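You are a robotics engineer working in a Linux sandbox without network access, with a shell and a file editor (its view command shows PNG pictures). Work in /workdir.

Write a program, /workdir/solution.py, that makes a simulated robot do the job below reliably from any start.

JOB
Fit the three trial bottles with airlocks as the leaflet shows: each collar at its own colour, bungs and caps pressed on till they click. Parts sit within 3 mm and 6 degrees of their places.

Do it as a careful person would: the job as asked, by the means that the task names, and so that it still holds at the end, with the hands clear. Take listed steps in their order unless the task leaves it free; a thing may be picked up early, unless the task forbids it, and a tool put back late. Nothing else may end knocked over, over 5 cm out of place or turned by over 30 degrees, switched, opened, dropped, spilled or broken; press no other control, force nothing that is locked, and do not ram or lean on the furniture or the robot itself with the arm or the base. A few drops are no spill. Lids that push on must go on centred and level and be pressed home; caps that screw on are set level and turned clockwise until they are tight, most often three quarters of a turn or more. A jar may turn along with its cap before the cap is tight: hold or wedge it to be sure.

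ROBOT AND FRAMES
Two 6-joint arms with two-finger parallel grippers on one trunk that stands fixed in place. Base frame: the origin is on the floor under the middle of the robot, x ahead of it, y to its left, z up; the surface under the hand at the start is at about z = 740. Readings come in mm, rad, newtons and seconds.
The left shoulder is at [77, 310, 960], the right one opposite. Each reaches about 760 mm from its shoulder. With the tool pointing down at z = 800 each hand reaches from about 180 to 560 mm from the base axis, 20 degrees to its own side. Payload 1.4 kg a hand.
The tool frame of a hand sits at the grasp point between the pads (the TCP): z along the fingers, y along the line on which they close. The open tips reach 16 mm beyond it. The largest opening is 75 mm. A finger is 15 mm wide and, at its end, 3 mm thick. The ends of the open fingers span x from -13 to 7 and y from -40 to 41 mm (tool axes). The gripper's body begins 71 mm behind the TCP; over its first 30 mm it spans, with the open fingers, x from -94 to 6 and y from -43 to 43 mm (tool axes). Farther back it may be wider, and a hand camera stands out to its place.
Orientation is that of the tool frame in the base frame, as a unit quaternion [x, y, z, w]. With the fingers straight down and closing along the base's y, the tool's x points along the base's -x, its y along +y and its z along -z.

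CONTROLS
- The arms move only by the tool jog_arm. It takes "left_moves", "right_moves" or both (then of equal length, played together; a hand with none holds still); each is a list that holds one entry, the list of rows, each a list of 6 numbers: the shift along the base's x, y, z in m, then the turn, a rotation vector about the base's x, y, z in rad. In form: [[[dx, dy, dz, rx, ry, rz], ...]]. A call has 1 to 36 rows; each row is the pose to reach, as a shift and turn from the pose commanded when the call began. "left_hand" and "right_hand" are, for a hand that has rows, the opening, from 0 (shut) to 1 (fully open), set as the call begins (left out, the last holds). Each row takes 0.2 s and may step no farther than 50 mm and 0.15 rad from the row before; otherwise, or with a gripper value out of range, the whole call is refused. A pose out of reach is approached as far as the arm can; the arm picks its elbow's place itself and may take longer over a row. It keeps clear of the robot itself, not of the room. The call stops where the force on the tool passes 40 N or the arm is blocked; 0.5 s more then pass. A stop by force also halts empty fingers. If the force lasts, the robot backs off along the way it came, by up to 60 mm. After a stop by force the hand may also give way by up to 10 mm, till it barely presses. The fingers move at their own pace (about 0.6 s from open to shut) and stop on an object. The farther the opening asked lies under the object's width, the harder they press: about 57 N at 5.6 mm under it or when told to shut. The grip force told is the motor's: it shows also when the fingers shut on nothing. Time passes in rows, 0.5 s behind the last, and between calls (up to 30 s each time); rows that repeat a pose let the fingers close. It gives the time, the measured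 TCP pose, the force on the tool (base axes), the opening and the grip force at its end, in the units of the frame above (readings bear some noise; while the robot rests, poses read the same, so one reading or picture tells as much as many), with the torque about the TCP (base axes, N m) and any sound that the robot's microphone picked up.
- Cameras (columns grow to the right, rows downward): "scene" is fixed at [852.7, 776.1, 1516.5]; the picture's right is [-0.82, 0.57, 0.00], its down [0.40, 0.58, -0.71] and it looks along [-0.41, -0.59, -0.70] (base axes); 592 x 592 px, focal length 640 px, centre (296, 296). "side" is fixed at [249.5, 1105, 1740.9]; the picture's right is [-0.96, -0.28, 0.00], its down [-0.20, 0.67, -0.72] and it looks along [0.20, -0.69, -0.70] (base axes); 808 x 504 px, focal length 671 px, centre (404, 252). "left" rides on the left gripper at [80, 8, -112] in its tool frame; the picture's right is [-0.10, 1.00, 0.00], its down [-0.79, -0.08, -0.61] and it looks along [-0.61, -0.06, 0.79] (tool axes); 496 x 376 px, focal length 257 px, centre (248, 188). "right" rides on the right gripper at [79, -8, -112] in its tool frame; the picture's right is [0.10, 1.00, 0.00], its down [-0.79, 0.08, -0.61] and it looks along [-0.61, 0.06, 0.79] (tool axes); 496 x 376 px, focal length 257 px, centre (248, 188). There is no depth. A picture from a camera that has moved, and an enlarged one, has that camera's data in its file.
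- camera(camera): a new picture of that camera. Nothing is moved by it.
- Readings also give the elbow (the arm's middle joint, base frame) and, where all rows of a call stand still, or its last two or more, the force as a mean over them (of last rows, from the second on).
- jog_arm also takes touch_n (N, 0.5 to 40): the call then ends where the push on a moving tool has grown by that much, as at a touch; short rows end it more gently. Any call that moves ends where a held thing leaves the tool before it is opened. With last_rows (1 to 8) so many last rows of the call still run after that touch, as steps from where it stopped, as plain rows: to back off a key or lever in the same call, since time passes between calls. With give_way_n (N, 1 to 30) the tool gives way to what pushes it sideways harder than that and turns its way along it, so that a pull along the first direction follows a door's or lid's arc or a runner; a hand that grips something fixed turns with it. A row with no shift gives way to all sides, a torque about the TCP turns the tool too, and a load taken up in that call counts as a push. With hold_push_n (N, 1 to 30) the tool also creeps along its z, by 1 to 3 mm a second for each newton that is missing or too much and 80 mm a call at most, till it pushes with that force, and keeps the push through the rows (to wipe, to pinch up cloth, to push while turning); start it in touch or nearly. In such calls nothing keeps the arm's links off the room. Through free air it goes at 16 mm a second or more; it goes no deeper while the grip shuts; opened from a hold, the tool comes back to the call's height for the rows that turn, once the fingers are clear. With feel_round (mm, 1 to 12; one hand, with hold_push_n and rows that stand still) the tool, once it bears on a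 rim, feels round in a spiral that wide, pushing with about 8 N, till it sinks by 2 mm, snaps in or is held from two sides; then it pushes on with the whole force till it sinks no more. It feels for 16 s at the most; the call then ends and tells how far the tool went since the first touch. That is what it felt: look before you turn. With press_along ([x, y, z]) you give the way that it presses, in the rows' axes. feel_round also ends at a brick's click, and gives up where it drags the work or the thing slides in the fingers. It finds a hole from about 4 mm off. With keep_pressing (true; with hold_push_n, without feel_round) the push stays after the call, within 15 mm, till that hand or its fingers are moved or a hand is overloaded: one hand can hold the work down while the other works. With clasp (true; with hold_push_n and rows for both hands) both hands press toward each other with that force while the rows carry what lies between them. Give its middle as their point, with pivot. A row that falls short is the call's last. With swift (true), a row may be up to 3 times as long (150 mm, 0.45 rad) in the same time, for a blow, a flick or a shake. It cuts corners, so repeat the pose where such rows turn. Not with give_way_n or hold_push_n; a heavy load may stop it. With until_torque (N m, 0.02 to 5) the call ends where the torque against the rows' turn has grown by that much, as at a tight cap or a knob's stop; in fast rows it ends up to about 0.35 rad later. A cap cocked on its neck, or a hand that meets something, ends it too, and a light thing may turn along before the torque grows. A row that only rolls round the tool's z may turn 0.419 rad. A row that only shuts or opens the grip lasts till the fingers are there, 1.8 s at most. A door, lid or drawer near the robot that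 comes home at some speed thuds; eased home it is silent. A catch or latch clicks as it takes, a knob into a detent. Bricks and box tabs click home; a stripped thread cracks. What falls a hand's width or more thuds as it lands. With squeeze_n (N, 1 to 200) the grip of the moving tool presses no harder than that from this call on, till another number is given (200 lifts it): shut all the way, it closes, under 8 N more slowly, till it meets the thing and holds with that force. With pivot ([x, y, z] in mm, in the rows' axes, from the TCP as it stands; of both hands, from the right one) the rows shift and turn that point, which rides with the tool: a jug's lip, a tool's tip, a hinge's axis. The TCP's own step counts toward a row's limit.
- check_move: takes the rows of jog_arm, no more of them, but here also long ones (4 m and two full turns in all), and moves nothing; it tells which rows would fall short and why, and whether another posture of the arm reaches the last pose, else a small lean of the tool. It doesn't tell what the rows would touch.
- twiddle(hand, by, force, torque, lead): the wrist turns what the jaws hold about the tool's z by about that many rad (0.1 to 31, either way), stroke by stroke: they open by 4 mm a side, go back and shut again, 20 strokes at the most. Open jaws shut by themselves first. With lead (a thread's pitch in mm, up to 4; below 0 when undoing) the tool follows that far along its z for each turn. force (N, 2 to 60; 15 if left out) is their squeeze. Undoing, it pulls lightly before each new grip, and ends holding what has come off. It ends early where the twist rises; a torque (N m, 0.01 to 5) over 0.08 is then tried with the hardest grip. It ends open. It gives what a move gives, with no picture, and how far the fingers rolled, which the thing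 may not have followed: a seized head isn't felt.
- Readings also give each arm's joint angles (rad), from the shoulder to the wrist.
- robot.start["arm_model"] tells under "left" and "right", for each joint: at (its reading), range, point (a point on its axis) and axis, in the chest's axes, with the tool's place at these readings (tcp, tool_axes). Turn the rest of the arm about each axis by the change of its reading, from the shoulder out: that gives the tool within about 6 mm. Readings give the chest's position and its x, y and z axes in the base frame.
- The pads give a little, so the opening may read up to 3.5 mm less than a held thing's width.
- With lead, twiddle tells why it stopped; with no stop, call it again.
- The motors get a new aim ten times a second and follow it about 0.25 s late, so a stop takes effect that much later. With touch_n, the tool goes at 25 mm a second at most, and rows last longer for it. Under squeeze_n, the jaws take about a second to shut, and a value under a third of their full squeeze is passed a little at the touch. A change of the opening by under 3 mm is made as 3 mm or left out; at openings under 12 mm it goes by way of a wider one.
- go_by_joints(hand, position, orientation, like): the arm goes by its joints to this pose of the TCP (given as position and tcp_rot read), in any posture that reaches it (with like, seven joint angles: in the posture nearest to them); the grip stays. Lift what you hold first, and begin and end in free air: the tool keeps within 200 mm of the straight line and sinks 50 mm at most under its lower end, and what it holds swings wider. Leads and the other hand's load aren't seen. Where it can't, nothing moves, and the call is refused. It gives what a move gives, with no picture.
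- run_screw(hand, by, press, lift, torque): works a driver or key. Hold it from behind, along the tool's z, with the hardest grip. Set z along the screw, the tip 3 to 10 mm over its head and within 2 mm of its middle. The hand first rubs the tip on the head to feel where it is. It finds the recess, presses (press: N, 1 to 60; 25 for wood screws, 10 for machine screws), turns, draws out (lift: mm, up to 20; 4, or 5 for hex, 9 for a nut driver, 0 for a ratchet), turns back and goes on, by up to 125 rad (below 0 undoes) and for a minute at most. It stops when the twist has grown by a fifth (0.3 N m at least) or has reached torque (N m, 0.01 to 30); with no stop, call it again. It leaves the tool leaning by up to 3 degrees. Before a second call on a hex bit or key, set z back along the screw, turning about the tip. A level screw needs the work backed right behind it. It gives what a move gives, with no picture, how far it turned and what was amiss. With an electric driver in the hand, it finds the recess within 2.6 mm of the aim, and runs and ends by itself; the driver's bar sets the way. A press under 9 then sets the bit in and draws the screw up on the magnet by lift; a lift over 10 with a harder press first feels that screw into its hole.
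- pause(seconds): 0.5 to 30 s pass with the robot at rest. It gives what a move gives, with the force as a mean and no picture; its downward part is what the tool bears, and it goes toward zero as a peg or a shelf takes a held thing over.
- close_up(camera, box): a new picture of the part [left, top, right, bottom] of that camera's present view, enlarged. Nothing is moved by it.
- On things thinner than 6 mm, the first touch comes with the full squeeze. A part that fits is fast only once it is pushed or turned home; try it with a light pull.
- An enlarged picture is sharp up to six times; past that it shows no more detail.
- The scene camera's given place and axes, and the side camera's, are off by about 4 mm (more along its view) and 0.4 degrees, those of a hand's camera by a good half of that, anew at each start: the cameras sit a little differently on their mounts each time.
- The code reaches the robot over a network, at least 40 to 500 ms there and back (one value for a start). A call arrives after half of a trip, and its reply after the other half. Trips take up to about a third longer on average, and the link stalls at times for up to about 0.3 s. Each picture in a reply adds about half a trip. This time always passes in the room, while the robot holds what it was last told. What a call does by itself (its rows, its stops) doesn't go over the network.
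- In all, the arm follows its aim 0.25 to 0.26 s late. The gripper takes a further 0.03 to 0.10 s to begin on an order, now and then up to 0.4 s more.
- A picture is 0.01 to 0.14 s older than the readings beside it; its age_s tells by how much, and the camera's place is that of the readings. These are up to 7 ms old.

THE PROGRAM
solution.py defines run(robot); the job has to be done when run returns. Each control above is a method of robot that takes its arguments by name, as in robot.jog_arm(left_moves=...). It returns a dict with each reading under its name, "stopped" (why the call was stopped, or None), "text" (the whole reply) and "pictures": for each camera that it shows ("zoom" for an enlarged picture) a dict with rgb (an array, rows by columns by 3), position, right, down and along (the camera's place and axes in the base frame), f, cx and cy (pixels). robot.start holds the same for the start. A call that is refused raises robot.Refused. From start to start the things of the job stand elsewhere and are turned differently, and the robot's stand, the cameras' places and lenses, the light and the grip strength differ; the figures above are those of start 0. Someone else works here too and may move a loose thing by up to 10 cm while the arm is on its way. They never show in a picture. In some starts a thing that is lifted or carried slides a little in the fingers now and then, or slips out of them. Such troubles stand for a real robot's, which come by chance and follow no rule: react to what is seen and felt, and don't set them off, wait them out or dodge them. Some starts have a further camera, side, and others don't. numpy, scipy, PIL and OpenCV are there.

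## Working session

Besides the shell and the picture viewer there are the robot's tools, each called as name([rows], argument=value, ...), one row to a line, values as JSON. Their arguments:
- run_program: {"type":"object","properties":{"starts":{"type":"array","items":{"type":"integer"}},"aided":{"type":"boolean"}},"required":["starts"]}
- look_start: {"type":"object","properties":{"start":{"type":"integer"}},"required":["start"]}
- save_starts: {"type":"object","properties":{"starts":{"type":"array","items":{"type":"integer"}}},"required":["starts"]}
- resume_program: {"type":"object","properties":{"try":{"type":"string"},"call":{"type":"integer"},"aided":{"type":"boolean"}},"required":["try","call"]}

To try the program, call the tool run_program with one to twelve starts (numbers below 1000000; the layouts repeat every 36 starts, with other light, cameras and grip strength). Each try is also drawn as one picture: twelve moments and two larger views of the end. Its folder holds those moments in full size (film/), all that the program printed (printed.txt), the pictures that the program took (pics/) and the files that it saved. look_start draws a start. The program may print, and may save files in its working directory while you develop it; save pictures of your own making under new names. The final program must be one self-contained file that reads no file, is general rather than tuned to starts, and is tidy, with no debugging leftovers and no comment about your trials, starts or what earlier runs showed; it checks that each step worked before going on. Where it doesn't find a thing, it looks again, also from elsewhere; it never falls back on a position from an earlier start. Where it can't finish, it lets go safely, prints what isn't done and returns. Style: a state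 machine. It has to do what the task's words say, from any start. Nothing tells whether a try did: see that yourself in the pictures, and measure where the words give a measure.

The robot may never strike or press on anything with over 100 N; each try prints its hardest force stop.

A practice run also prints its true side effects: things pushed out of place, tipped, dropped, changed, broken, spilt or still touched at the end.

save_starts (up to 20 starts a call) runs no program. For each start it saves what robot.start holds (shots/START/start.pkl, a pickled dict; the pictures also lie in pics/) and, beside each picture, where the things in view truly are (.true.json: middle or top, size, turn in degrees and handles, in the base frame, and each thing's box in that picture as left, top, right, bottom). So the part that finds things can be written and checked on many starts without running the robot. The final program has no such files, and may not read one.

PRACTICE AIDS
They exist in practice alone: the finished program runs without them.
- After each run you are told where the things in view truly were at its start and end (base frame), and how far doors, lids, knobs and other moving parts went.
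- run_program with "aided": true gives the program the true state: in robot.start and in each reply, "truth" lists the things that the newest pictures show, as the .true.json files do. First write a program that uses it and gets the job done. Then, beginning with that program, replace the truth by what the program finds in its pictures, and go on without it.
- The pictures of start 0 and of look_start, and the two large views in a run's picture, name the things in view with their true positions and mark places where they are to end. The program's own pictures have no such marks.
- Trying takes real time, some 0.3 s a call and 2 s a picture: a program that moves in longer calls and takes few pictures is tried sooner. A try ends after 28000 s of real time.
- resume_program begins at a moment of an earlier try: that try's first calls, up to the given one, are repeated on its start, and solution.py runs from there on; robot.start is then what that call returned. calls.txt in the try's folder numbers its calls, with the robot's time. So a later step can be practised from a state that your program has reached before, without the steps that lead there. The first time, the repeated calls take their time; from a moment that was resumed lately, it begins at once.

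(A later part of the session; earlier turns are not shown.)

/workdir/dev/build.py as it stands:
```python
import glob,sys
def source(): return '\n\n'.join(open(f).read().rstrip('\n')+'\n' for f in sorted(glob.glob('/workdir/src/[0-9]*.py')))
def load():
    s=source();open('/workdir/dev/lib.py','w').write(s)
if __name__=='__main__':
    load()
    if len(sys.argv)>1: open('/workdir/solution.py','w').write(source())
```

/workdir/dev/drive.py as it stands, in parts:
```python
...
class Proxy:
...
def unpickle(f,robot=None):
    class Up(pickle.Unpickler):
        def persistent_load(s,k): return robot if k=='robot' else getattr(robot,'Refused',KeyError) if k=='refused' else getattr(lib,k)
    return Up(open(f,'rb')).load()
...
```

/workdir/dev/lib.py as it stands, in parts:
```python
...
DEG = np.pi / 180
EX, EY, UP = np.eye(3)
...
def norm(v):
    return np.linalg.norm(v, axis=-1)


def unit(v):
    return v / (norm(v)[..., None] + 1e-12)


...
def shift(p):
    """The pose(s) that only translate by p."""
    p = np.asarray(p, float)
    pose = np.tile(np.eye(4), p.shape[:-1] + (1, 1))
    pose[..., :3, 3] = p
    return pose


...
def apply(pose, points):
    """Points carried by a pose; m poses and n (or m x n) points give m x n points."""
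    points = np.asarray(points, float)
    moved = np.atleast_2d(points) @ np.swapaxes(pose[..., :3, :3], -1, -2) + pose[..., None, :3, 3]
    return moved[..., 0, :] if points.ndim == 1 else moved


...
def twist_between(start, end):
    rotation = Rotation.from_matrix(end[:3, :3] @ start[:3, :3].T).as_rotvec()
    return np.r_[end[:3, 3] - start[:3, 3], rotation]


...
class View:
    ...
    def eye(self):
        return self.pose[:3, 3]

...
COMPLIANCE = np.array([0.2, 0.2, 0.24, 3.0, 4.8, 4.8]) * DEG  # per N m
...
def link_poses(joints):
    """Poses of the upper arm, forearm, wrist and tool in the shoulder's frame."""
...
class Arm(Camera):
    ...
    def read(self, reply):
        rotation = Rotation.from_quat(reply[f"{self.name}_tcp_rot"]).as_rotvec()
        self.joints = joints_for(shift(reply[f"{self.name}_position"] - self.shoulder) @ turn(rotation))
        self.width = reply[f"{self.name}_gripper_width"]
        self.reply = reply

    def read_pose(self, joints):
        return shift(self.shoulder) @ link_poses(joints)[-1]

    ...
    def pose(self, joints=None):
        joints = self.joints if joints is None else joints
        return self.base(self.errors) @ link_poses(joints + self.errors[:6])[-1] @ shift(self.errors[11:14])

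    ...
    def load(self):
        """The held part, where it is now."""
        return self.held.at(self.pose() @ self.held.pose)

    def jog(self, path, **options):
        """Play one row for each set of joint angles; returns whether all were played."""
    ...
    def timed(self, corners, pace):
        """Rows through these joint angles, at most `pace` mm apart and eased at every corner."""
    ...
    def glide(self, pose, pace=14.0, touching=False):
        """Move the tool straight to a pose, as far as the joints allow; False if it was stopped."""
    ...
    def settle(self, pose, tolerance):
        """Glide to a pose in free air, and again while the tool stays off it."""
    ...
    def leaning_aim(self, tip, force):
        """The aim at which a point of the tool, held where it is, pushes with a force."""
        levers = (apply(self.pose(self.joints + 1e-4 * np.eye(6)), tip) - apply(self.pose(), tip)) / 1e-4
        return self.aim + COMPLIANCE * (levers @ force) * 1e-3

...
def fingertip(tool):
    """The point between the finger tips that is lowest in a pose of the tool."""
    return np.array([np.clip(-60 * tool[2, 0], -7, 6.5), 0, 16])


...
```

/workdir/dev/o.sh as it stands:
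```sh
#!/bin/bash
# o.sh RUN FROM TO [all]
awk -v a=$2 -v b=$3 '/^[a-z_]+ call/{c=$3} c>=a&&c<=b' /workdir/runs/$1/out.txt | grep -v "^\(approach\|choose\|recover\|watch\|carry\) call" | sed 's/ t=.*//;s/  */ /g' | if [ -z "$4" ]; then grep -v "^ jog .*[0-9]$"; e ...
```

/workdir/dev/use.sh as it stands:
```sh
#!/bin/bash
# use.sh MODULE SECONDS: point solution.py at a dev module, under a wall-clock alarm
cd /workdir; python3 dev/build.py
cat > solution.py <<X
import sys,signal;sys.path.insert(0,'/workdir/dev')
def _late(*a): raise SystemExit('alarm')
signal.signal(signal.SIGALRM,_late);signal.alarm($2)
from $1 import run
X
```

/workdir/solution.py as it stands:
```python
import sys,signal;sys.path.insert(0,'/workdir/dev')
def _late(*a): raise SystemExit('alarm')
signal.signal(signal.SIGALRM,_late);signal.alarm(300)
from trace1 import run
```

```bash
cd /workdir/dev; ./o.sh 031_start31 815 876 all | cut -c1-200; sed -n '860,878p' ../runs/031_start31/calls.txt | cut -c1-260; ls ../runs/031_start31/film; ls ../runs/031_start31/ck | tail -32 | tr '\n' ' '
```

```text
release call 815
press call 817
 jog 818 r [ 198.6 -501.4 1045.7] lag [-0.9 2.4 -0.9] F [ 2.5 -1.8 1.3] w 46.0 0.0
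 jog 819 l [455.1 34.2 955.3] lag [-1.2 2.1 -2.5] F [ 0.9 -0.3 0.9] w 28.9 0.2
 jog 820 l [453.6 34.9 953.9] lag [ 0.6 -0.1 -0.2] F [ 4.8 -4.3 2.1] w 17.9 0.1
 fit 822 v2 cap m0.78/537 body m0.45/1619 rel [ 0. -0.2 1.4] 0.5deg base [-0.1 -0.6 -0.5]
 jog 823 l [456.7 32.4 935.9] lag [-0.3 -1.9 0.1] F [ 8.6 -5.5 2.7] w 17.9 0.1
 jog 824 l [456.7 32.7 934.2] lag [ 0.2 -1.7 1.8] F [10. -8. 2.] w 17.9 0.0
 jog 825 l [454.8 33.5 933.4] lag [ 1.3 -1.1 1.5] F [ 0.7 -0.3 -1.9] w 17.9 0.1
 jog 826 l [455. 33.2 924.8] lag [ 1.3 -2.4 -1.1] F [ 8. -4.8 5.6] w 17.9 0.0
 jog 827 l [453.4 33.8 921.5] lag [ -4.4 2.6 -11.2] F [-1.3 0.6 14.4] w 17.9 0.0
 jog 828 l [452.2 34.7 918.7] lag [ -8.3 5.5 -17. ] F [-0.8 -0.1 23.1] w 17.9 0.0
 jog 829 l [450.8 34.7 913.4] lag [-12. 9.4 -20.1] F [-2.7 2.7 26.2] w 17.9 0.1 heard: snap
 jog 830 l [455.2 33.9 955.9] lag [-1.2 1.8 -2.1] F [-5.4 3.9 -1.3] w 17.9 0.0
check call 830
 route cap [ 368.4 -151.3 746.9] t3 left cost 5.9 slant 36 tilt 39 back 52 trim [0. 0. 0.] -> ('cap', 'yellow')
 fit 834 v2 cap m0.87/568 d [-2.4 -0.3 -1. 3.1 -1.1 -0.7]
 fit 838 v2 cap m0.84/571 d [ 0.3 -0.1 0. -0.3 -0.1 -9.1]
 route cap [ 368.4 -151.3 745.5] t0 left cost 6.2 slant 35 tilt 35 back 52 trim [ 2.1 0.4 -0.4] -> ('cap', 'yellow')
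pick call 838
 regard 844 cap d [-0.8 0.4 -0.7 0.2 -0.6 -0.1]
align call 847
 regard 849 cap d [ 1.8 0.3 3.7 0.3 5. -0.2]
 fit 849 v2 cap m0.65/405 body m0.47/1429 rel [-0.3 2. 26.4] 5.4deg base [ 1.8 -1.5 -0.4]
 fit 852 v2 cap m0.64/434 body m0.47/1419 rel [-0.3 1.2 15.7] 0.1deg base [ 0.8 -1.2 0.1]
 fit 855 v2 cap m0.61/442 body m0.46/1431 rel [-0.6 -0.3 14.4] 0.1deg base [ 0.4 -0. 0.1]
insert call 855
 jog 856 l [526.1 65.8 919.1] lag [ 2.4 -0.1 -1.9] F [-0.3 0.7 3.1] w 36.7 12.2
 fit 858 v2 cap m0.66/436 body m0.41/1244 rel [-0.5 -0.4 2. ] 0.2deg base [ 0.4 -0.1 -0. ]
release call 858
press call 860
 jog 861 r [ 199.7 -502.9 1047.7] lag [-4.1 1.2 -2.2] F [ 2.8 -2.8 3. ] w 46.0 0.0
 jog 862 l [528.4 66.2 953.3] lag [-1.8 0.1 -2.4] F [-8. 4.4 -2.2] w 46.7 0.0
 jog 863 l [529.4 66. 955.5] lag [-1.2 0.4 -0.9] F [-2.4 0.7 -0.6] w 17.7 0.1
 fit 865 v2 cap m0.78/522 body m0.50/1220 rel [0. 0.4 1.2] 0.9deg base [0.9 1.7 0.8]
 jog 866 l [528.3 69.2 930.2] lag [ 1.3 -1.6 -1.6] F [-4.3 0.5 1.4] w 17.7 0.2
 jog 867 l [529.5 67.2 935.6] lag [-2.7 -0.2 -0.9] F [-1.6 0.8 -3.8] w 17.7 0.1
 jog 868 l [527.3 68.4 930.4] lag [3.2 0. 2.2] F [ 6.6 -3.5 0.4] w 17.7 0.1
 jog 869 l [528.6 66.6 924.6] lag [ 0.9 0.2 -4.1] F [1.2 0.4 3.6] w 17.7 0.0
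 jog 870 l [531.9 66.8 920.6] lag [-24.6 11.5 -27.4] F [-0.9 0.2 13.1] w 17.7 0.0
 jog 871 l [534.9 64.2 916.3] lag [-43.4 22.4 -39.5] F [ 1.3 -1.1 17.2] w 17.7 0.0
 jog 872 l [479. 94. 866.3] lag [-4. 1.2 -4.1] F [-3.5 1.5 1.6] w 17.7 0.1 heard: thud
 jog 873 l [461.9 103.1 851.8] lag [-4. 1. -2.6] F [ 2.4 -2.1 1.2] w 17.7 0.1 heard: thud, thud
 jog 874 l [441.3 114.7 839.6] lag [-3.2 -0.3 -2.9] F [-1.2 0.6 0.6] w 17.7 0.1
 jog 875 l [419.5 125.7 828.5] lag [-3.8 0.3 -3.1] F [ 0.9 -1.5 1.1] w 17.7 0.1
 jog 876 l [528.7 68.9 957.1] lag [ 2.7 -0.6 4.1] F [ 5.7 -2.9 -0.2] w 17.7 0.0
## Trying again: the cap did not click.
press call 876
 jog 877 l [ 209.3 536.3 1049.1] lag [ 0.3 -2.5 -2.1] F [3.1 2.4 2.1] w 17.7 0.1
 jog 878 r [528.7 65.8 956.7] lag [ 1.4 -0.4 -1.9] F [-10.8 -8.4 -3.6] w 46.0 0.2
 jog 879 r [528.9 66.8 956.6] lag [ 0.9 -0.4 0.1] F [-2.3 -1.6 -1.1] w 17.9 0.0
 fit 881 v2 cap m0.18/497 body m0.10/1381 rel [ 4.2 4.8 11.6] 0.6deg base [ 4.5 -8.2 -1.7]
 jog 882 l [526.9 140.5 914.4] lag [-1.4 0.5 -0.7] F [-2.1 1. 3.6] w 17.7 0.1
 fit 885 v3 cap m0.13/791 body m0.11/2118 rel [-0.6 0.6 -0.4] 0.3deg base [ 4.7 -8. 0.4]
## Trying again: the cap is not in its seat.
860 1671.5 s jog_arm
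861 1676.1 s jog_arm
862 1677.1 s jog_arm
863 1678.5 s jog_arm
864 1678.6 s close_up
865 1678.8 s close_up
866 1682.1 s jog_arm
867 1683.1 s jog_arm
868 1684.1 s jog_arm
869 1685.8 s jog_arm
870 1688.0 s jog_arm
871 1689.8 s jog_arm
872 1691.7 s jog_arm
873 1693.5 s jog_arm
874 1695.3 s jog_arm
875 1697.3 s jog_arm
876 1705.0 s jog_arm
877 1710.0 s jog_arm
878 1716.1 s jog_arm
00_0s.png
01_56s.png
02_121s.png
03_231s.png
04_364s.png
05_556s.png
06_914s.png
07_1116s.png
08_1383s.png
09_1705s.png
10_1940s.png
11_2341s.png
1012_align.pkl 1014_carry.pkl 1014_recover.pkl 1022_recover.pkl 1022_survey.pkl 1061_choose.pkl 1071_carry.pkl 1075_align.pkl 1077_recover.pkl 1078_carry.pkl 1086_recover.pkl 1086_survey.pkl 1126_choose.pkl 1135_carry.pkl 1139_align.pkl 1141_recover.pkl 1142_carry.pkl 1150_recover.pkl 1150_survey.pkl 1189_choose.pkl 1200_carry.pkl 1204_align.pkl 1206_recover.pkl 1207_carry.pkl 1215_recover.pkl 1215_survey.pkl 1254_choose.pkl 1261_carry.pkl 1265_align.pkl 1267_recover.pkl 1268_carry.pkl 1276_recover.pkl 
```

View /workdir/runs/031_start31/film.png

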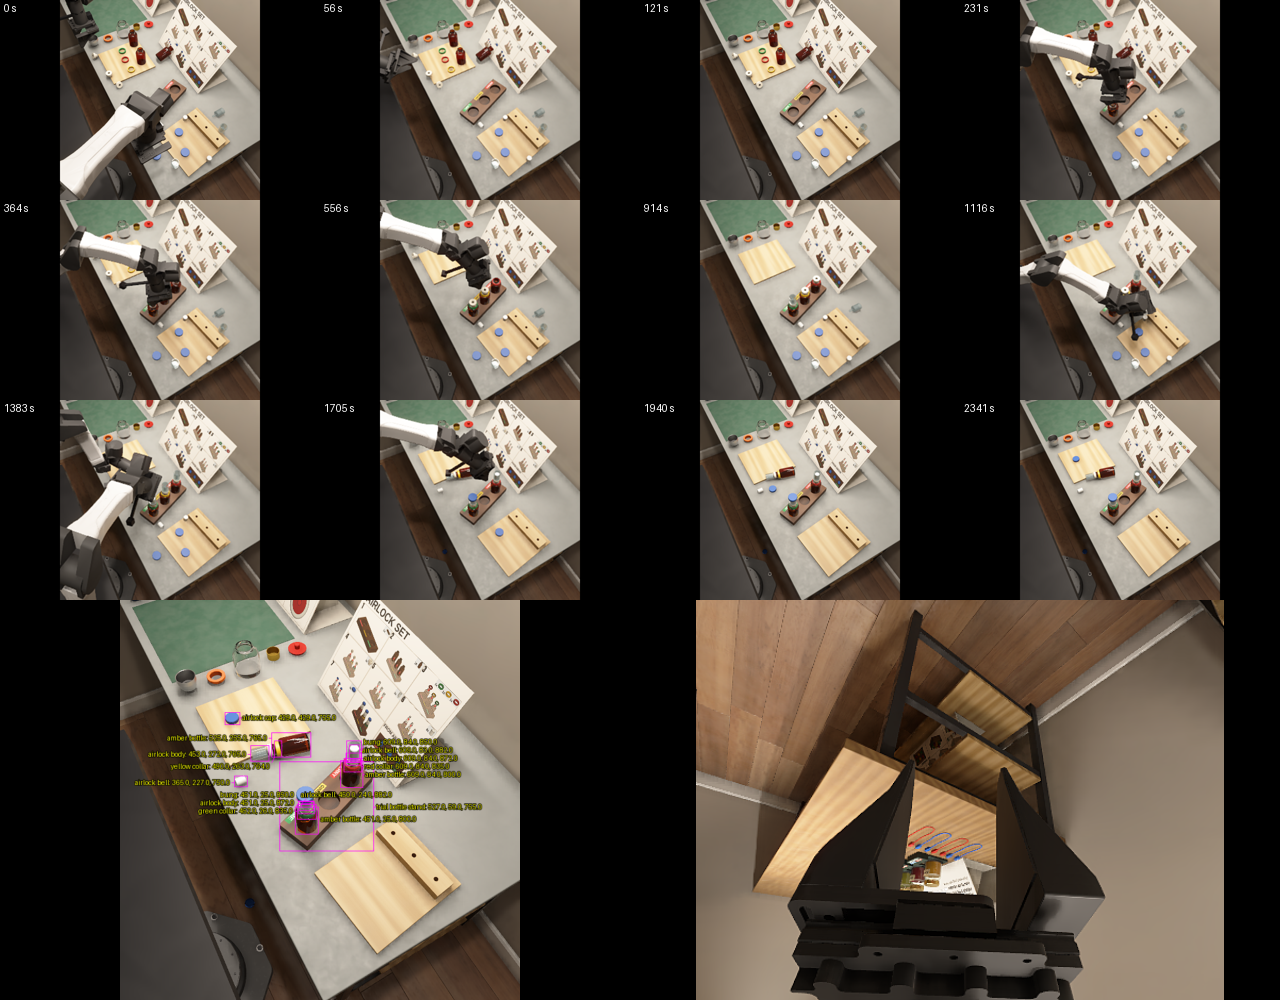

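```bash
cd /workdir/dev; cat trace1.py; cat > t_press.py <<'E'
import pickle,glob,sys
from lib import *
np.set_printoptions(precision=1,suppress=True,linewidth=200)
rows=[]
for d in sorted(glob.glob('../runs/02[6-9]_*')+glob.glob('../runs/03*')):
    try: J=pickle.load(open(d+'/jogs.pkl','rb'))
    except Exception: continue
    groups=[];prev=-9
    for e in J:
        if e[1]=='press' and e[2]=='press':
            if e[0]!=prev+1: groups.append([])
            groups[-1].append(e);prev=e[0]
    for g in groups:
        q0=g[0][4];P=link_poses(q0)[-1];tip=fingertip(P)
        T=lambda q:apply(link_poses(q)[-1],tip)
        rad=unit(np.r_[T(q0)[:2],0]);ax=np.array([rad,np.cross(UP,rad),UP])
        comp=ax@(T(g[0][6][-1])-T(g[0][5]))/12
        out=np.degrees(np.arctan2(P[:3,2]@rad,-P[2,2]));sw=np.degrees(np.arcsin(P[:3,2]@ax[1]))
        rows.append((norm(comp),'%s %4d %s z%3d r%3d out%4d side%4d roll%4d n%d comp %s drift %s'%(d[8:],g[0][0],g[0][3][0],T(q0)[2]+960,norm(T(q0)[:2]),out,sw,np.degrees(q0[5]),len(g),comp,' '.join(str(ax@(T(e[7])-T(q0))) for e in g[:3]))))
rows.sort()
print(len(rows));print(np.percentile([r[0] for r in rows],[10,50,75,90,100]))
for r in rows[::8]+rows[-12:]: print(r[1])
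E
python3 t_press.py
```

```text
import numpy as np
def run(robot):
    last=None
    for i in range(26):
        r=robot.camera(camera='scene')
        T=[t for t in r['truth'] if 'bottle' in t['name'] and 'stand' not in t['name']]
        print(r.get('clock'),[(np.round(t['centre']).astype(int).tolist(),t.get('tilt')) for t in T if t['centre'][1]>420 or t['centre'][0]<400 or 400<t['centre'][0]<660 and t['centre'][2]<790])
        robot.pause(seconds=0.5 if i<6 else 5)
67
[0.7 1.1 1.9 2.5 3.2]
029_start4  393 l z862 r315 out   2 side   0 roll   5 n2 comp [-0.1 -0.1 -0.5] drift [-0.5 -1.  -1.5] [-1.4 -0.  -3.1]
031_start9  706 l z908 r367 out  13 side  -2 roll   5 n4 comp [-0.4 -0.  -0.7] drift [-0.5  0.1 -1.9] [-1.2  0.5 -4.3] [-2.7 -0.2 -7.9]
031_start9  778 l z908 r406 out  14 side   0 roll  -6 n2 comp [-0.4 -0.  -0.8] drift [-0.5 -0.1 -2.1] [-2.2  0.1 -5.2]
029_start5  327 l z863 r432 out  11 side  -5 roll   6 n3 comp [-0.5 -0.1 -0.8] drift [-0.5 -1.2 -2.7] [-0.9 -0.6 -4.1] [-3.6 -0.9 -9.2]
031_start8  481 l z866 r468 out  14 side   0 roll  -1 n2 comp [-0.5 -0.  -1. ] drift [-0.6 -0.3 -3.4] [-1.5 -0.  -6. ]
031_start21  636 l z904 r450 out  22 side   0 roll   2 n2 comp [-1.3  0.  -1.2] drift [ 1.1  0.5 -3.1] [-0.6  0.6 -7.3]
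030_start21  315 l z860 r498 out  22 side   2 roll  -3 n2 comp [-1.4 -0.  -1.3] drift [-1.3 -1.3 -3.5] [-4.2 -0.8 -7.5]
029_start1  820 l z912 r527 out  30 side  -2 roll   0 n1 comp [-1.6  0.1 -1.7] drift [ 0.   0.6 -6.9]
031_start31  385 l z865 r591 out  36 side   0 roll   2 n2 comp [-2.   0.  -2.2] drift [ 0.6 -0.4 -4.6] [ -3.9   0.2 -10.8]
030_start3  328 l z870 r533 out  27 side  -2 roll   2 n2 comp [-1.3 -0.  -1.5] drift [-0.6  0.4 -3.8] [-2.1  0.3 -7.8]
029_start1  820 l z912 r527 out  30 side  -2 roll   0 n1 comp [-1.6  0.1 -1.7] drift [ 0.   0.6 -6.9]
030_start3  726 l z916 r534 out  34 side  -2 roll   2 n2 comp [-1.6 -0.  -1.8] drift [ 0.4 -0.  -3.8] [-2.6 -0.8 -9.3]
029_start1  863 l z913 r546 out  31 side   1 roll  -7 n3 comp [-1.6 -0.  -1.8] drift [-0.9 -0.5 -4.4] [-1.7 -0.9 -7.5] [ -3.3  -0.3 -13.3]
030_start21  447 l z859 r557 out  28 side   0 roll   2 n3 comp [-1.7  0.  -1.7] drift [ 1.  -0.  -3.8] [-2.5 -0.2 -8.6] [ -6.6  -1.1 -15.8]
031_start21  355 l z859 r559 out  28 side   0 roll   2 n3 comp [-1.7  0.  -1.8] drift [-1.2  0.2 -3.8] [-4.6  0.1 -9. ] [ -8.7   1.3 -15.9]
029_start1  411 l z867 r546 out  31 side   1 roll  -7 n1 comp [-1.7 -0.  -1.8] drift [-2.3  0.6 -4.5]
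031_start21  756 l z902 r559 out  33 side   0 roll   2 n2 comp [-1.9  0.  -2.1] drift [ 2.5  0.2 -4.2] [ 2.1  0.1 -9.3]
029_start1  918 l z912 r577 out  37 side  -2 roll  -1 n3 comp [-2.   0.  -2.2] drift [ 3.   1.3 -3.9] [ 1.6 -0.2 -9.2] [ -1.6   0.6 -17.4]
031_start31  385 l z865 r591 out  36 side   0 roll   2 n2 comp [-2.   0.  -2.2] drift [ 0.6 -0.4 -4.6] [ -3.9   0.2 -10.8]
029_start1  347 l z869 r577 out  37 side  -2 roll  -1 n1 comp [-2.1  0.1 -2.2] drift [-1.3 -0.6 -5.6]
031_start31  870 l z908 r534 out  42 side   3 roll  -3 n6 comp [-2.2 -0.  -2.3] drift [ 3.   1.7 -4. ] [ 7.1  0.7 -8.2] [-61.    0.1 -59.4]
```

```bash
cd /workdir/dev; cat > trace2.py <<'E'
import pickle
from lib import *
from drive import *
def run(robot):
    R=Proxy(robot)
    job,name,R.n=unpickle('/workdir/runs/031_start31/ck/0860_press.pkl',R)
    J={e[0]:e for e in pickle.load(open('/workdir/runs/031_start31/jogs.pkl','rb'))}
    arm=job.rig.arms[0];arm.read(robot.start);arm.aim=J[870][5]
    a0=J[870][5];per=(J[870][6][-1]-a0)/12
    def show(f):
        r=robot.close_up(camera='scene',box=[230,200,400,370])
        T=[t for t in r['truth'] if abs(t['centre'][0]-528)<40 and abs(t['centre'][1]-60)<40]
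        print(f,apply(arm.pose(),fingertip(arm.pose())),arm.reply['left_force'],[(t['name'].split()[-1],t['centre'],t.get('tilt')) for t in T if t['name'].split()[-1] in('cap','body','bottle','stand')],'snap' in arm.reply['text'])
    show(0)
    for f in (6,12,16,20,22,24,26,28):
        aim=a0+f*per
        arm.jog(arm.timed([arm.aim,aim],8)+[aim]);show(f)
E
./use.sh trace2 600
```

```text
(no output)
```

resume_program(try="031_start31", call=869, aided=true)

```text
start 31: the program crashed; ended at 1686 s after 0 calls; force stops 1, the hardest at 43 N; side effects: trial cap1 is still touched; picture: runs/033_start31/film.png
truly, at the start (base frame, mm): trial bottle stand middle [527.0, 59.0, 755.0], turned -159.0 degrees; amber bottle middle [569.0, 489.0, 800.0], turned 21.0 degrees; red collar middle [472.0, 400.0, 755.0], turned -90.0 degrees; airlock body middle [674.0, -208.0, 781.0], turned -163.0 degrees; airlock bell middle [451.0, -44.0, 750.0], turned -164.0 degrees; amber bottle middle [547.0, 345.0, 800.0], turned 13.0 degrees; yellow collar middle [471.0, 320.0, 755.0], turned -90.0 degrees; airlock body middle [719.0, -127.0, 755.0], turned -88.0 degrees; airlock bell middle [551.0, -283.0, 763.0], turned -112.0 degrees; amber bottle middle [679.0, 312.0, 782.0], turned -27.0 degrees; green collar middle [485.0, 469.0, 755.0], turned -76.0 degrees; airlock body middle [412.0, -235.0, 771.0], turned 120.0 degrees; airlock bell middle [566.0, -74.0, 763.0], turned 43.0 degrees; bung middle [333.0, 512.0, 754.0], turned -26.0 degrees; airlock cap middle [506.0, -117.0, 755.0], turned 128.0 degrees; bung middle [353.0, 342.0, 762.0], turned -53.0 degrees
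truly, at the end (base frame, mm): trial bottle stand middle [527.0, 59.0, 755.0], turned -159.0 degrees; amber bottle middle [530.0, 54.0, 800.0], turned -16.0 degrees; red collar middle [609.0, 84.0, 835.0], turned -132.0 degrees; airlock body middle [451.0, 25.0, 872.0], turned -146.0 degrees; airlock bell middle [609.0, 83.0, 882.0], turned 135.0 degrees; amber bottle middle [451.0, 25.0, 800.0], turned -26.0 degrees; yellow collar middle [531.0, 54.0, 836.0], turned -114.0 degrees; airlock body middle [609.0, 84.0, 872.0], turned 171.0 degrees; airlock bell middle [450.0, 24.0, 882.0], turned -78.0 degrees; amber bottle middle [609.0, 84.0, 800.0], turned -96.0 degrees; green collar middle [452.0, 26.0, 835.0], turned -116.0 degrees; airlock body middle [530.0, 54.0, 872.0], turned 155.0 degrees; airlock bell middle [531.0, 54.0, 882.0], turned 78.0 degrees; bung middle [609.0, 84.0, 850.0], turned 24.0 degrees; airlock cap middle [507.0, -118.0, 755.0], turned 127.0 degrees; bung middle [451.0, 25.0, 850.0], turned -124.0 degrees
alarm
```

```bash
cd /workdir/dev; ./use.sh trace2 2000
```

```text
(no output)
```

resume_program(try="031_start31", call=869, aided=true)

```text
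start 31: the program ran to its end; ended at 1698 s after 17 calls; force stops 0; side effects: trial cap1 on the floor; picture: runs/034_start31/film.png
truly, at the start (base frame, mm): trial bottle stand middle [527.0, 59.0, 755.0], turned -159.0 degrees; amber bottle middle [569.0, 489.0, 800.0], turned 21.0 degrees; red collar middle [472.0, 400.0, 755.0], turned -90.0 degrees; airlock body middle [674.0, -208.0, 781.0], turned -163.0 degrees; airlock bell middle [451.0, -44.0, 750.0], turned -164.0 degrees; amber bottle middle [547.0, 345.0, 800.0], turned 13.0 degrees; yellow collar middle [471.0, 320.0, 755.0], turned -90.0 degrees; airlock body middle [719.0, -127.0, 755.0], turned -88.0 degrees; airlock bell middle [551.0, -283.0, 763.0], turned -112.0 degrees; amber bottle middle [679.0, 312.0, 782.0], turned -27.0 degrees; green collar middle [485.0, 469.0, 755.0], turned -76.0 degrees; airlock body middle [412.0, -235.0, 771.0], turned 120.0 degrees; airlock bell middle [566.0, -74.0, 763.0], turned 43.0 degrees; bung middle [333.0, 512.0, 754.0], turned -26.0 degrees; airlock cap middle [506.0, -117.0, 755.0], turned 128.0 degrees; bung middle [353.0, 342.0, 762.0], turned -53.0 degrees
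truly, at the end (base frame, mm): trial bottle stand middle [527.0, 59.0, 755.0], turned -159.0 degrees; amber bottle middle [499.0, 75.0, 795.0], turned 56.0 degrees; red collar middle [609.0, 84.0, 835.0], turned -132.0 degrees; airlock body middle [451.0, 25.0, 872.0], turned -146.0 degrees; airlock bell middle [609.0, 83.0, 882.0], turned 135.0 degrees; amber bottle middle [451.0, 25.0, 800.0], turned -26.0 degrees; yellow collar middle [470.0, 95.0, 794.0], turned -124.0 degrees; airlock body middle [609.0, 84.0, 872.0], turned 171.0 degrees; airlock bell middle [450.0, 24.0, 882.0], turned -78.0 degrees; amber bottle middle [609.0, 84.0, 800.0], turned -96.0 degrees; green collar middle [452.0, 26.0, 835.0], turned -116.0 degrees; airlock body middle [432.0, 119.0, 793.0], turned -115.0 degrees; airlock bell middle [385.0, 142.0, 750.0], turned 112.0 degrees; bung middle [609.0, 84.0, 850.0], turned 24.0 degrees; airlock cap middle [507.0, -118.0, 755.0], turned 127.0 degrees; bung middle [451.0, 25.0, 850.0], turned -124.0 degrees
0 [534.2  64.1 908.4] [1.7, -0.1, 3.7] [('stand', [527.0, 59.0, 755.0], 0), ('bottle', [530.0, 54.0, 800.0], 1), ('body', [530.0, 54.0, 872.0], 1)] False
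6 [536.9  64.7 906.5] [-0.4, 0.0, 8.3] [('stand', [527.0, 59.0, 755.0], 0), ('bottle', [531.0, 54.0, 800.0], 2), ('body', [532.0, 53.0, 872.0], 2)] False
12 [537.8  63.5 904.1] [0.1, -1.1, 13.3] [('stand', [527.0, 59.0, 755.0], 0), ('bottle', [531.0, 54.0, 800.0], 1), ('body', [532.0, 54.0, 872.0], 1)] False
16 [539.8  62.3 902. ] [1.1, -0.9, 14.4] [('stand', [527.0, 59.0, 755.0], 0), ('bottle', [530.0, 55.0, 800.0], 0), ('body', [530.0, 55.0, 872.0], 0)] False
20 [543.   60.  900.5] [0.7, 0.4, 15.1] [('stand', [527.0, 59.0, 755.0], 0), ('bottle', [530.0, 55.0, 800.0], 0), ('body', [529.0, 55.0, 872.0], 0)] False
22 [541.3  61.6 898.4] [1.6, -0.9, 15.4] [('stand', [527.0, 59.0, 755.0], 0), ('bottle', [530.0, 55.0, 800.0], 0), ('body', [529.0, 55.0, 872.0], 0)] False
24 [491.1  89.2 856.4] [-1.5, 1.1, 2.9] [('stand', [527.0, 59.0, 755.0], 0)] False
26 [484.6  91.7 852.7] [0.4, -1.1, 1.6] [('stand', [527.0, 59.0, 755.0], 0), ('bottle', [499.0, 74.0, 796.0], 90)] False
28 [478.9  95.  848.2] [-7.3, 4.4, -0.5] [('stand', [527.0, 59.0, 755.0], 0), ('bottle', [499.0, 75.0, 795.0], 90)] False
```

```bash
cd /workdir/dev; python3 - <<'E'
s=open('trace2.py').read()
a=s.index("        print(f,");b=s.index("\n",a)
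s=s[:a]+'''        q=arm.joints;P=arm.read_pose(q);J=np.array([twist_between(P,arm.read_pose(q+1e-5*e))/1e-5 for e in np.eye(6)])
        w=np.r_[np.array(arm.reply['left_force'])*1e-3,arm.reply['left_wrist_torque']]
        print(f,'q',np.degrees(q),'lag',np.degrees(arm.aim-q),'tau',np.round(J@w,2).tolist(),arm.reply['left_force'],[(t['centre'],t.get('tilt')) for t in T if t['name'].split()[-1] in('body',)],'out' in arm.reply['text'])'''+s[b:]
s=s.replace("(6,12,16,20,22,24,26,28)","(4,8,12,14,16,18,20,21,22)").replace("box=[230,200,400,370]","box=[280,215,370,305]")
open('trace2.py','w').write(s)
E
```

```text
(no output)
```

resume_program(try="031_start31", call=869, aided=true)

```text
start 31: the program ran to its end; ended at 1698 s after 19 calls; force stops 0; side effects: trial cap1 on the floor; picture: runs/035_start31/film.png
truly, at the start (base frame, mm): trial bottle stand middle [527.0, 59.0, 755.0], turned -159.0 degrees; amber bottle middle [569.0, 489.0, 800.0], turned 21.0 degrees; red collar middle [472.0, 400.0, 755.0], turned -90.0 degrees; airlock body middle [674.0, -208.0, 781.0], turned -163.0 degrees; airlock bell middle [451.0, -44.0, 750.0], turned -164.0 degrees; amber bottle middle [547.0, 345.0, 800.0], turned 13.0 degrees; yellow collar middle [471.0, 320.0, 755.0], turned -90.0 degrees; airlock body middle [719.0, -127.0, 755.0], turned -88.0 degrees; airlock bell middle [551.0, -283.0, 763.0], turned -112.0 degrees; amber bottle middle [679.0, 312.0, 782.0], turned -27.0 degrees; green collar middle [485.0, 469.0, 755.0], turned -76.0 degrees; airlock body middle [412.0, -235.0, 771.0], turned 120.0 degrees; airlock bell middle [566.0, -74.0, 763.0], turned 43.0 degrees; bung middle [333.0, 512.0, 754.0], turned -26.0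 degrees; airlock cap middle [506.0, -117.0, 755.0], turned 128.0 degrees; bung middle [353.0, 342.0, 762.0], turned -53.0 degrees
truly, at the end (base frame, mm): trial bottle stand middle [527.0, 59.0, 755.0], turned -159.0 degrees; amber bottle middle [529.0, 55.0, 800.0], turned -17.0 degrees; red collar middle [609.0, 84.0, 835.0], turned -132.0 degrees; airlock body middle [451.0, 25.0, 872.0], turned -146.0 degrees; airlock bell middle [609.0, 83.0, 882.0], turned 135.0 degrees; amber bottle middle [451.0, 25.0, 800.0], turned -26.0 degrees; yellow collar middle [530.0, 55.0, 835.0], turned -117.0 degrees; airlock body middle [609.0, 84.0, 872.0], turned 171.0 degrees; airlock bell middle [450.0, 24.0, 882.0], turned -78.0 degrees; amber bottle middle [609.0, 84.0, 800.0], turned -96.0 degrees; green collar middle [452.0, 26.0, 835.0], turned -116.0 degrees; airlock body middle [529.0, 55.0, 872.0], turned 154.0 degrees; airlock bell middle [530.0, 54.0, 882.0], turned 71.0 degrees; bung middle [609.0, 84.0, 850.0], turned 24.0 degrees; airlock cap middle [507.0, -118.0, 755.0], turned 127.0 degrees; bung middle [451.0, 25.0, 850.0], turned -124.0 degrees
0 q [-28.8  30.2  86.5  20.9  -3.7  -3.3] lag [ 0.2  0.6 -0.2 -0.   0.4  0.1] tau [0.31, -1.88, -1.74, -0.74, -0.1, 0.08] [1.7, -0.1, 3.7] [([530.0, 54.0, 872.0], 1)] True
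4 q [-28.5  30.4  86.4  20.9  -3.6  -3.3] lag [-0.1  0.8  0.2  1.7  0.4  0. ] tau [-0.08, -2.64, -1.16, 0.0, -0.04, -0.03] [-3.0, 1.3, 5.5] [([531.0, 53.0, 872.0], 1)] True
8 q [-28.6  30.7  86.4  20.2  -3.6  -3.3] lag [-0.   1.   0.5  4.   0.4  0. ] tau [-0.33, -3.92, -1.3, 0.29, 0.01, -0.03] [-6.3, 2.5, 8.1] [([533.0, 53.0, 872.0], 2)] True
12 q [-28.6  30.7  87.2  18.9  -3.6  -3.2] lag [-0.   1.3  0.1  6.9  0.5  0. ] tau [-0.06, -6.44, -5.11, -1.98, -0.07, -0.07] [1.2, -0.9, 12.4] [([530.0, 55.0, 872.0], 0)] True
14 q [-28.6  31.1  86.9  18.8  -3.6  -3.2] lag [0.  1.2 0.7 7.8 0.6 0. ] tau [0.21, -5.09, -2.9, -0.65, -0.19, -0.01] [-3.1, 1.9, 10.1] [([530.0, 55.0, 872.0], 0)] True
16 q [-28.6  31.2  87.   18.4  -3.6  -3.3] lag [-0.   1.3  0.8  9.1  0.6  0.1] tau [-0.49, -7.31, -6.04, -2.47, 0.05, -0.03] [2.0, -2.1, 13.9] [([530.0, 55.0, 872.0], 0)] True
18 q [-28.6  31.3  87.2  17.6  -3.5  -3.2] lag [-0.   1.3  0.7 10.6  0.6 -0. ] tau [-0.09, -8.12, -6.62, -2.69, -0.04, -0.08] [2.3, -1.5, 15.4] [([529.0, 55.0, 872.0], 0)] True
20 q [-28.6  31.3  87.5  17.3  -3.5  -3.2] lag [-0.   1.6  0.6 11.8  0.6  0. ] tau [0.01, -8.27, -6.99, -2.97, -0.11, -0.03] [3.3, -1.8, 15.5] [([529.0, 55.0, 872.0], 0)] True
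21 q [-28.7  31.6  87.1  17.4  -3.6  -3.2] lag [ 0.1  1.4  1.1 12.1  0.7  0. ] tau [-0.25, -7.55, -5.56, -2.08, 0.0, -0.06] [-0.3, -0.4, 14.3] [([529.0, 55.0, 872.0], 0)] True
22 q [-28.7  31.6  87.1  17.4  -3.4  -3.2] lag [ 0.1  1.5  1.1 12.5  0.6  0. ] tau [0.29, -8.47, -6.36, -2.46, -0.17, 0.01] [0.6, 0.3, 15.9] [([529.0, 55.0, 872.0], 0)] True
```

```bash
cd /workdir/runs/035_start31/pics; ls | tail -22 | tr '\n' ' '; python3 - <<'E'
import glob,cv2,numpy as np
F=sorted(glob.glob('*zoom*.png')+glob.glob('*scene*.png'))[-10:]
ims=[cv2.resize(cv2.imread(f),(300,300)) for f in F]
cv2.imwrite('/workdir/tmp/m.jpg',np.vstack([np.hstack(ims[:5]),np.hstack(ims[5:])]))
E
```

```text
929_zoom.json 929_zoom.png 931_zoom.json 931_zoom.png 933_zoom.json 933_zoom.png 935_zoom.json 935_zoom.png 937_zoom.json 937_zoom.png 939_zoom.json 939_zoom.png 941_zoom.json 941_zoom.png 943_zoom.json 943_zoom.png 945_zoom.json 945_zoom.png 947_zoom.json 947_zoom.png 
```

View /workdir/tmp/m.jpg

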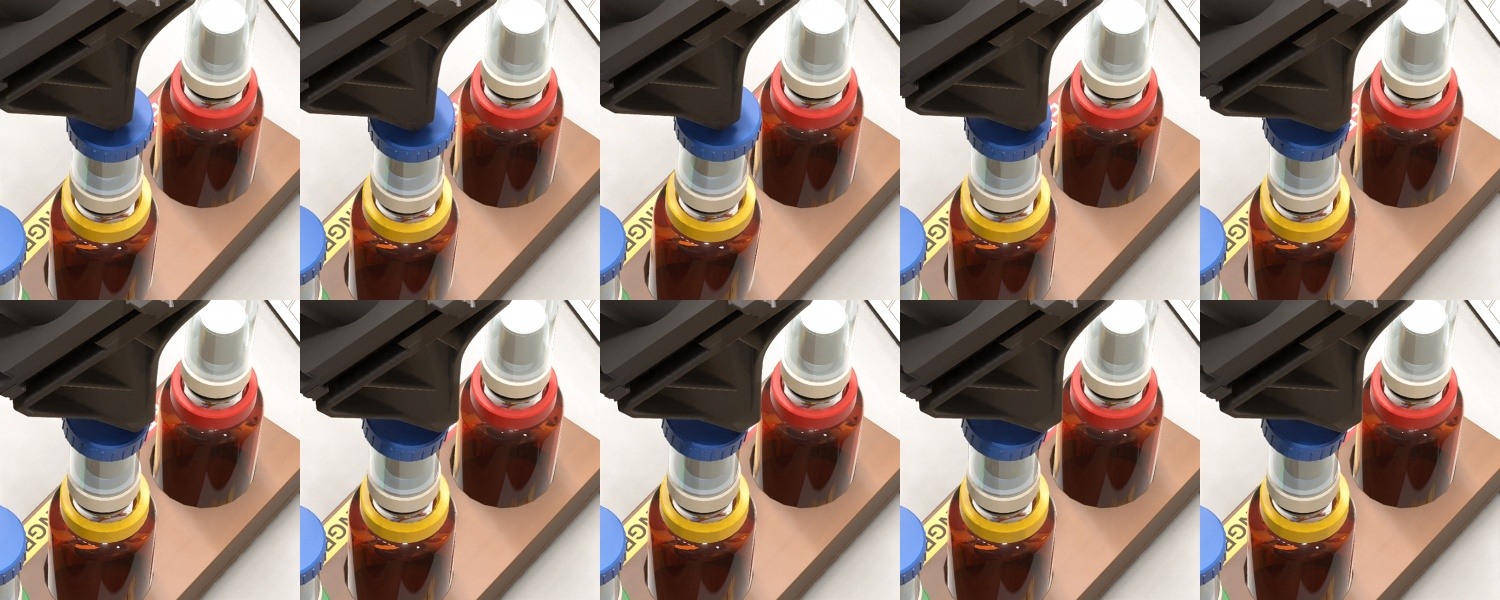

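```bash
cd /workdir/dev; cat > t_press2.py <<'E'
import pickle,glob,sys,re
from lib import *
np.set_printoptions(precision=2,suppress=True,linewidth=200)
for d in sorted(glob.glob('../runs/02[6-9]_*')+glob.glob('../runs/03*')):
    try: J=pickle.load(open(d+'/jogs.pkl','rb'))
    except Exception: continue
    F={}
    for l in open(d+'/out.txt'):
        m=re.match(r'\s+jog (\d+) .*F \[(.*?)\]',l)
        if m: F[int(m[1])]=(np.array(m[2].split(),float),'snap' in l or 'thud' in l)
    for arm in ('left','right'):
        L=[];T=[]
        for e in J:
            if e[1]=='press' and e[2]=='press' and e[3]==arm and e[0] in F and F[e[0]][0][2]>8:
                q=e[7];P=link_poses(q)[-1];tip=fingertip(P)
                lev=(apply(link_poses(q+1e-5*np.eye(6))[-1],tip)-apply(P,tip))/1e-5
                T.append(-lev@F[e[0]][0]*1e-3);L.append(np.degrees(e[6][-1]-q))
        if len(T)>2:
            T=np.array(T);L=np.array(L)
            print(d[8:],arm[0],len(T),'deg/Nm',(T*L).sum(0)/(T*T).sum(0),'rms tau',np.sqrt((T*T).mean(0))[1:4],'pitch',[(round(t,1),round(l,1)) for t,l in sorted(zip(T[:,3].tolist(),L[:,3].tolist()))[-4:]])
E
python3 t_press2.py
```

```text
029_start1 l 11 deg/Nm [ 0.14  0.18  0.09  3.44  2.2  -2.16] rms tau [9.7 5.8 1.4] pitch [(1.6, 3.6), (1.9, 5.6), (2.0, 5.6), (2.4, 11.1)]
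029_start10 l 15 deg/Nm [-0.02  0.16  0.12  1.15 -0.78  0.35] rms tau [8.52 5.35 1.05] pitch [(1.3, 5.2), (1.4, 0.6), (1.7, 1.3), (1.8, 1.9)]
029_start4 l 10 deg/Nm [-0.19  0.17  0.14  0.72  0.8  -2.97] rms tau [5.62 4.36 0.48] pitch [(-0.2, 0.5), (0.1, -0.1), (0.2, -0.3), (0.3, -0.0)]
029_start5 l 15 deg/Nm [-0.04  0.16  0.16  1.03 -0.9   3.34] rms tau [8.01 5.1  0.75] pitch [(0.6, 3.2), (1.0, 0.0), (1.2, 3.5), (1.2, 2.5)]
029_start9 l 5 deg/Nm [-0.08  0.16  0.15 -0.33  3.62 -1.93] rms tau [8.89 5.61 0.69] pitch [(0.3, 0.0), (0.3, 0.0), (0.5, -0.3), (0.8, -0.9)]
030_start12 l 5 deg/Nm [-0.04  0.16  0.04  0.67 -0.74 -0.85] rms tau [9.   5.71 1.01] pitch [(0.4, 0.4), (0.8, -0.0), (1.3, 0.0), (1.6, 1.9)]
030_start21 l 6 deg/Nm [-0.11  0.17  0.09  2.47 -0.24  0.49] rms tau [10.7   6.13  1.39] pitch [(0.4, 2.5), (0.5, 6.1), (1.8, 4.2), (2.4, 7.5)]
030_start3 l 13 deg/Nm [-0.13  0.18  0.09  1.72  0.82  0.46] rms tau [9.38 5.43 0.97] pitch [(1.4, 3.4), (1.6, 1.6), (1.7, 2.8), (1.8, 1.9)]
030_start9 l 6 deg/Nm [-0.16  0.17  0.14  0.13 -0.06  0.08] rms tau [8.53 5.02 0.88] pitch [(-0.5, -0.1), (-0.0, -0.1), (0.2, -0.2), (1.0, -0.4)]
031_start12 l 5 deg/Nm [-0.03  0.2   0.03 -0.61 -1.06  0.72] rms tau [8.29 4.41 0.75] pitch [(-0.9, 2.1), (0.2, 3.8), (0.3, 0.2), (0.8, 0.2)]
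031_start21 l 11 deg/Nm [-0.04  0.15  0.15  1.09  1.61 -1.07] rms tau [9.65 5.33 0.82] pitch [(0.7, 0.2), (1.0, 2.5), (1.2, 6.9), (1.3, 2.8)]
031_start31 l 11 deg/Nm [-0.12  0.17  0.12  3.59  1.21  3.48] rms tau [9.58 5.56 1.18] pitch [(0.6, 3.7), (1.6, 6.5), (1.9, 6.5), (2.8, 11.3)]
031_start8 l 12 deg/Nm [0.   0.16 0.14 0.53 1.51 1.02] rms tau [7.07 4.74 0.81] pitch [(0.1, 3.5), (0.4, -0.2), (0.5, -2.4), (0.6, 0.4)]
031_start9 l 13 deg/Nm [-0.17  0.15  0.16  0.9   0.23  0.44] rms tau [8.69 5.8  0.63] pitch [(0.6, 0.1), (0.7, -0.6), (1.2, 3.6), (1.3, 0.3)]
```

```bash
cd /workdir/dev; cat > trace2.py <<'E'
import pickle,lib
from lib import *
from drive import *
def run(robot):
    R=Proxy(robot)
    job,name,R.n=unpickle('/workdir/runs/031_start31/ck/0860_press.pkl',R)
    J={e[0]:e for e in pickle.load(open('/workdir/runs/031_start31/jogs.pkl','rb'))}
    arm=job.rig.arms[0];arm.read(robot.start);arm.aim=J[870][5]
    a0=J[870][5];tool=arm.pose();tip=fingertip(tool);t0=apply(tool,tip)
    rad=unit(np.r_[t0[:2]-arm.shoulder[:2],0]);ax=np.array([rad,np.cross(UP,rad),UP]);ims=[]
    def show(c,f):
        r=robot.close_up(camera='scene',box=[290,225,350,285]);ims.append(cv2.resize(r['pictures']['zoom']['rgb'],(200,200)))
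        T=[t for t in r['truth'] if abs(t['centre'][0]-528)<40 and abs(t['centre'][1]-60)<40]
        print(c,f,ax@(apply(arm.pose(),tip)-t0),'lag',np.degrees(arm.aim-arm.joints)[1:4],ax@arm.reply['left_force'],[(t['centre'][:2],t.get('tilt')) for t in T if t['name'].split()[-1] in('body',)],'snap' in arm.reply['text'])
    for c in (4.3,5.7,7):
        lib.COMPLIANCE[3]=c*DEG
        show(c,0)
        for f,aim in [(f,arm.leaning_aim(tip,-f*UP)) for f in (4,8,12,15)]:
            arm.jog(arm.timed([arm.aim,aim],8)+[aim]);show(c,f)
        arm.jog(arm.timed([arm.aim,a0],8)+[a0])
        arm.glide(shift(12*UP)@tool,6);arm.settle(shift(8*UP)@tool,1.5);arm.glide(tool,4,touching=True);t0=apply(arm.pose(),tip)
    cv2.imwrite('/workdir/tmp/m.jpg',np.vstack([np.hstack(ims[i:i+5]) for i in (0,5,10)])[...,::-1])
E
```

```text
(no output)
```

resume_program(try="031_start31", call=869, aided=true)

```text
start 31: the program ran to its end; ended at 1737 s after 42 calls; force stops 0; side effects: none; picture: runs/036_start31/film.png
truly, at the start (base frame, mm): trial bottle stand middle [527.0, 59.0, 755.0], turned -159.0 degrees; amber bottle middle [569.0, 489.0, 800.0], turned 21.0 degrees; red collar middle [472.0, 400.0, 755.0], turned -90.0 degrees; airlock body middle [674.0, -208.0, 781.0], turned -163.0 degrees; airlock bell middle [451.0, -44.0, 750.0], turned -164.0 degrees; amber bottle middle [547.0, 345.0, 800.0], turned 13.0 degrees; yellow collar middle [471.0, 320.0, 755.0], turned -90.0 degrees; airlock body middle [719.0, -127.0, 755.0], turned -88.0 degrees; airlock bell middle [551.0, -283.0, 763.0], turned -112.0 degrees; amber bottle middle [679.0, 312.0, 782.0], turned -27.0 degrees; green collar middle [485.0, 469.0, 755.0], turned -76.0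 degrees; airlock body middle [412.0, -235.0, 771.0], turned 120.0 degrees; airlock bell middle [566.0, -74.0, 763.0], turned 43.0 degrees; bung middle [333.0, 512.0, 754.0], turned -26.0 degrees; airlock cap middle [506.0, -117.0, 755.0], turned 128.0 degrees; bung middle [353.0, 342.0, 762.0], turned -53.0 degrees
truly, at the end (base frame, mm): trial bottle stand middle [528.0, 59.0, 755.0], turned -159.0 degrees; amber bottle middle [530.0, 55.0, 800.0], turned -17.0 degrees; red collar middle [609.0, 84.0, 835.0], turned -132.0 degrees; airlock body middle [451.0, 25.0, 872.0], turned -146.0 degrees; airlock bell middle [609.0, 83.0, 882.0], turned 135.0 degrees; amber bottle middle [451.0, 25.0, 800.0], turned -26.0 degrees; yellow collar middle [530.0, 55.0, 835.0], turned -115.0 degrees; airlock body middle [609.0, 84.0, 872.0], turned 171.0 degrees; airlock bell middle [450.0, 24.0, 882.0], turned -78.0 degrees; amber bottle middle [609.0, 84.0, 800.0], turned -96.0 degrees; green collar middle [452.0, 26.0, 835.0], turned -116.0 degrees; airlock body middle [530.0, 55.0, 872.0], turned 154.0 degrees; airlock bell middle [530.0, 55.0, 882.0], turned 77.0 degrees; bung middle [609.0, 84.0, 850.0], turned 24.0 degrees; airlock cap middle [507.0, -118.0, 755.0], turned 127.0 degrees; bung middle [451.0, 25.0, 850.0], turned -124.0 degrees
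4.3 0 [0. 0. 0.] lag [ 0.6 -0.2 -0. ] [1.6 0.7 3.7] [([530.0, 54.0], 1)] False
4.3 4 [-0.   0.7 -1.7] lag [0.9 0.1 2.4] [-3.   0.2  6.3] [([531.0, 53.0], 1)] False
4.3 8 [ 0.8  1.5 -3.1] lag [1.  0.5 5. ] [ 1.4  0.8 12.6] [([532.0, 53.0], 1)] False
4.3 12 [-0.1  0.2 -5.1] lag [1.4 0.6 7.4] [ 0.4 -0.2 15.9] [([532.0, 53.0], 2)] False
4.3 15 [-0.6  1.  -7.1] lag [1.3 1.3 8.6] [-4.4  0.9 18.6] [([533.0, 53.0], 2)] True
5.7 0 [0. 0. 0.] lag [ 0.5 -0.2 -0.2] [2.7 0.1 3.3] [([532.0, 53.0], 1)] False
5.7 4 [-0.  -0.5 -1. ] lag [0.8 0.1 2.9] [-4.7  0.7  4.6] [([533.0, 53.0], 1)] False
5.7 8 [-3.7 -0.2 -3.3] lag [1.4 0.2 5.5] [ 1.5  0.1 12.6] [([531.0, 54.0], 1)] False
5.7 12 [-5.7  1.3 -5.9] lag [1.5 0.6 8. ] [-0.8 -1.4 17.7] [([531.0, 54.0], 0)] False
5.7 15 [-6.9  0.  -7.6] lag [1.5 1.5 9.3] [-3.  -0.1 18.9] [([531.0, 54.0], 0)] False
7 0 [0. 0. 0.] lag [ 0.3  0.2 -0.8] [1.5 0.2 3.5] [([530.0, 55.0], 0)] False
7 4 [-0.9 -0.6 -2.5] lag [ 0.8 -0.   3.5] [3.5 0.5 7.7] [([530.0, 54.0], 0)] False
7 8 [-3.1 -0.5 -5. ] lag [1.  0.5 6.5] [ 3.2 -0.4 11.3] [([530.0, 55.0], 0)] False
7 12 [-4.6 -0.3 -6.8] lag [ 1.4  0.4 10.5] [-1.  -0.3 13.8] [([530.0, 55.0], 0)] False
7 15 [-7.3  0.2 -9.6] lag [ 1.5  0.9 12.4] [-0.  -0.4 17. ] [([529.0, 55.0], 0)] False
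```

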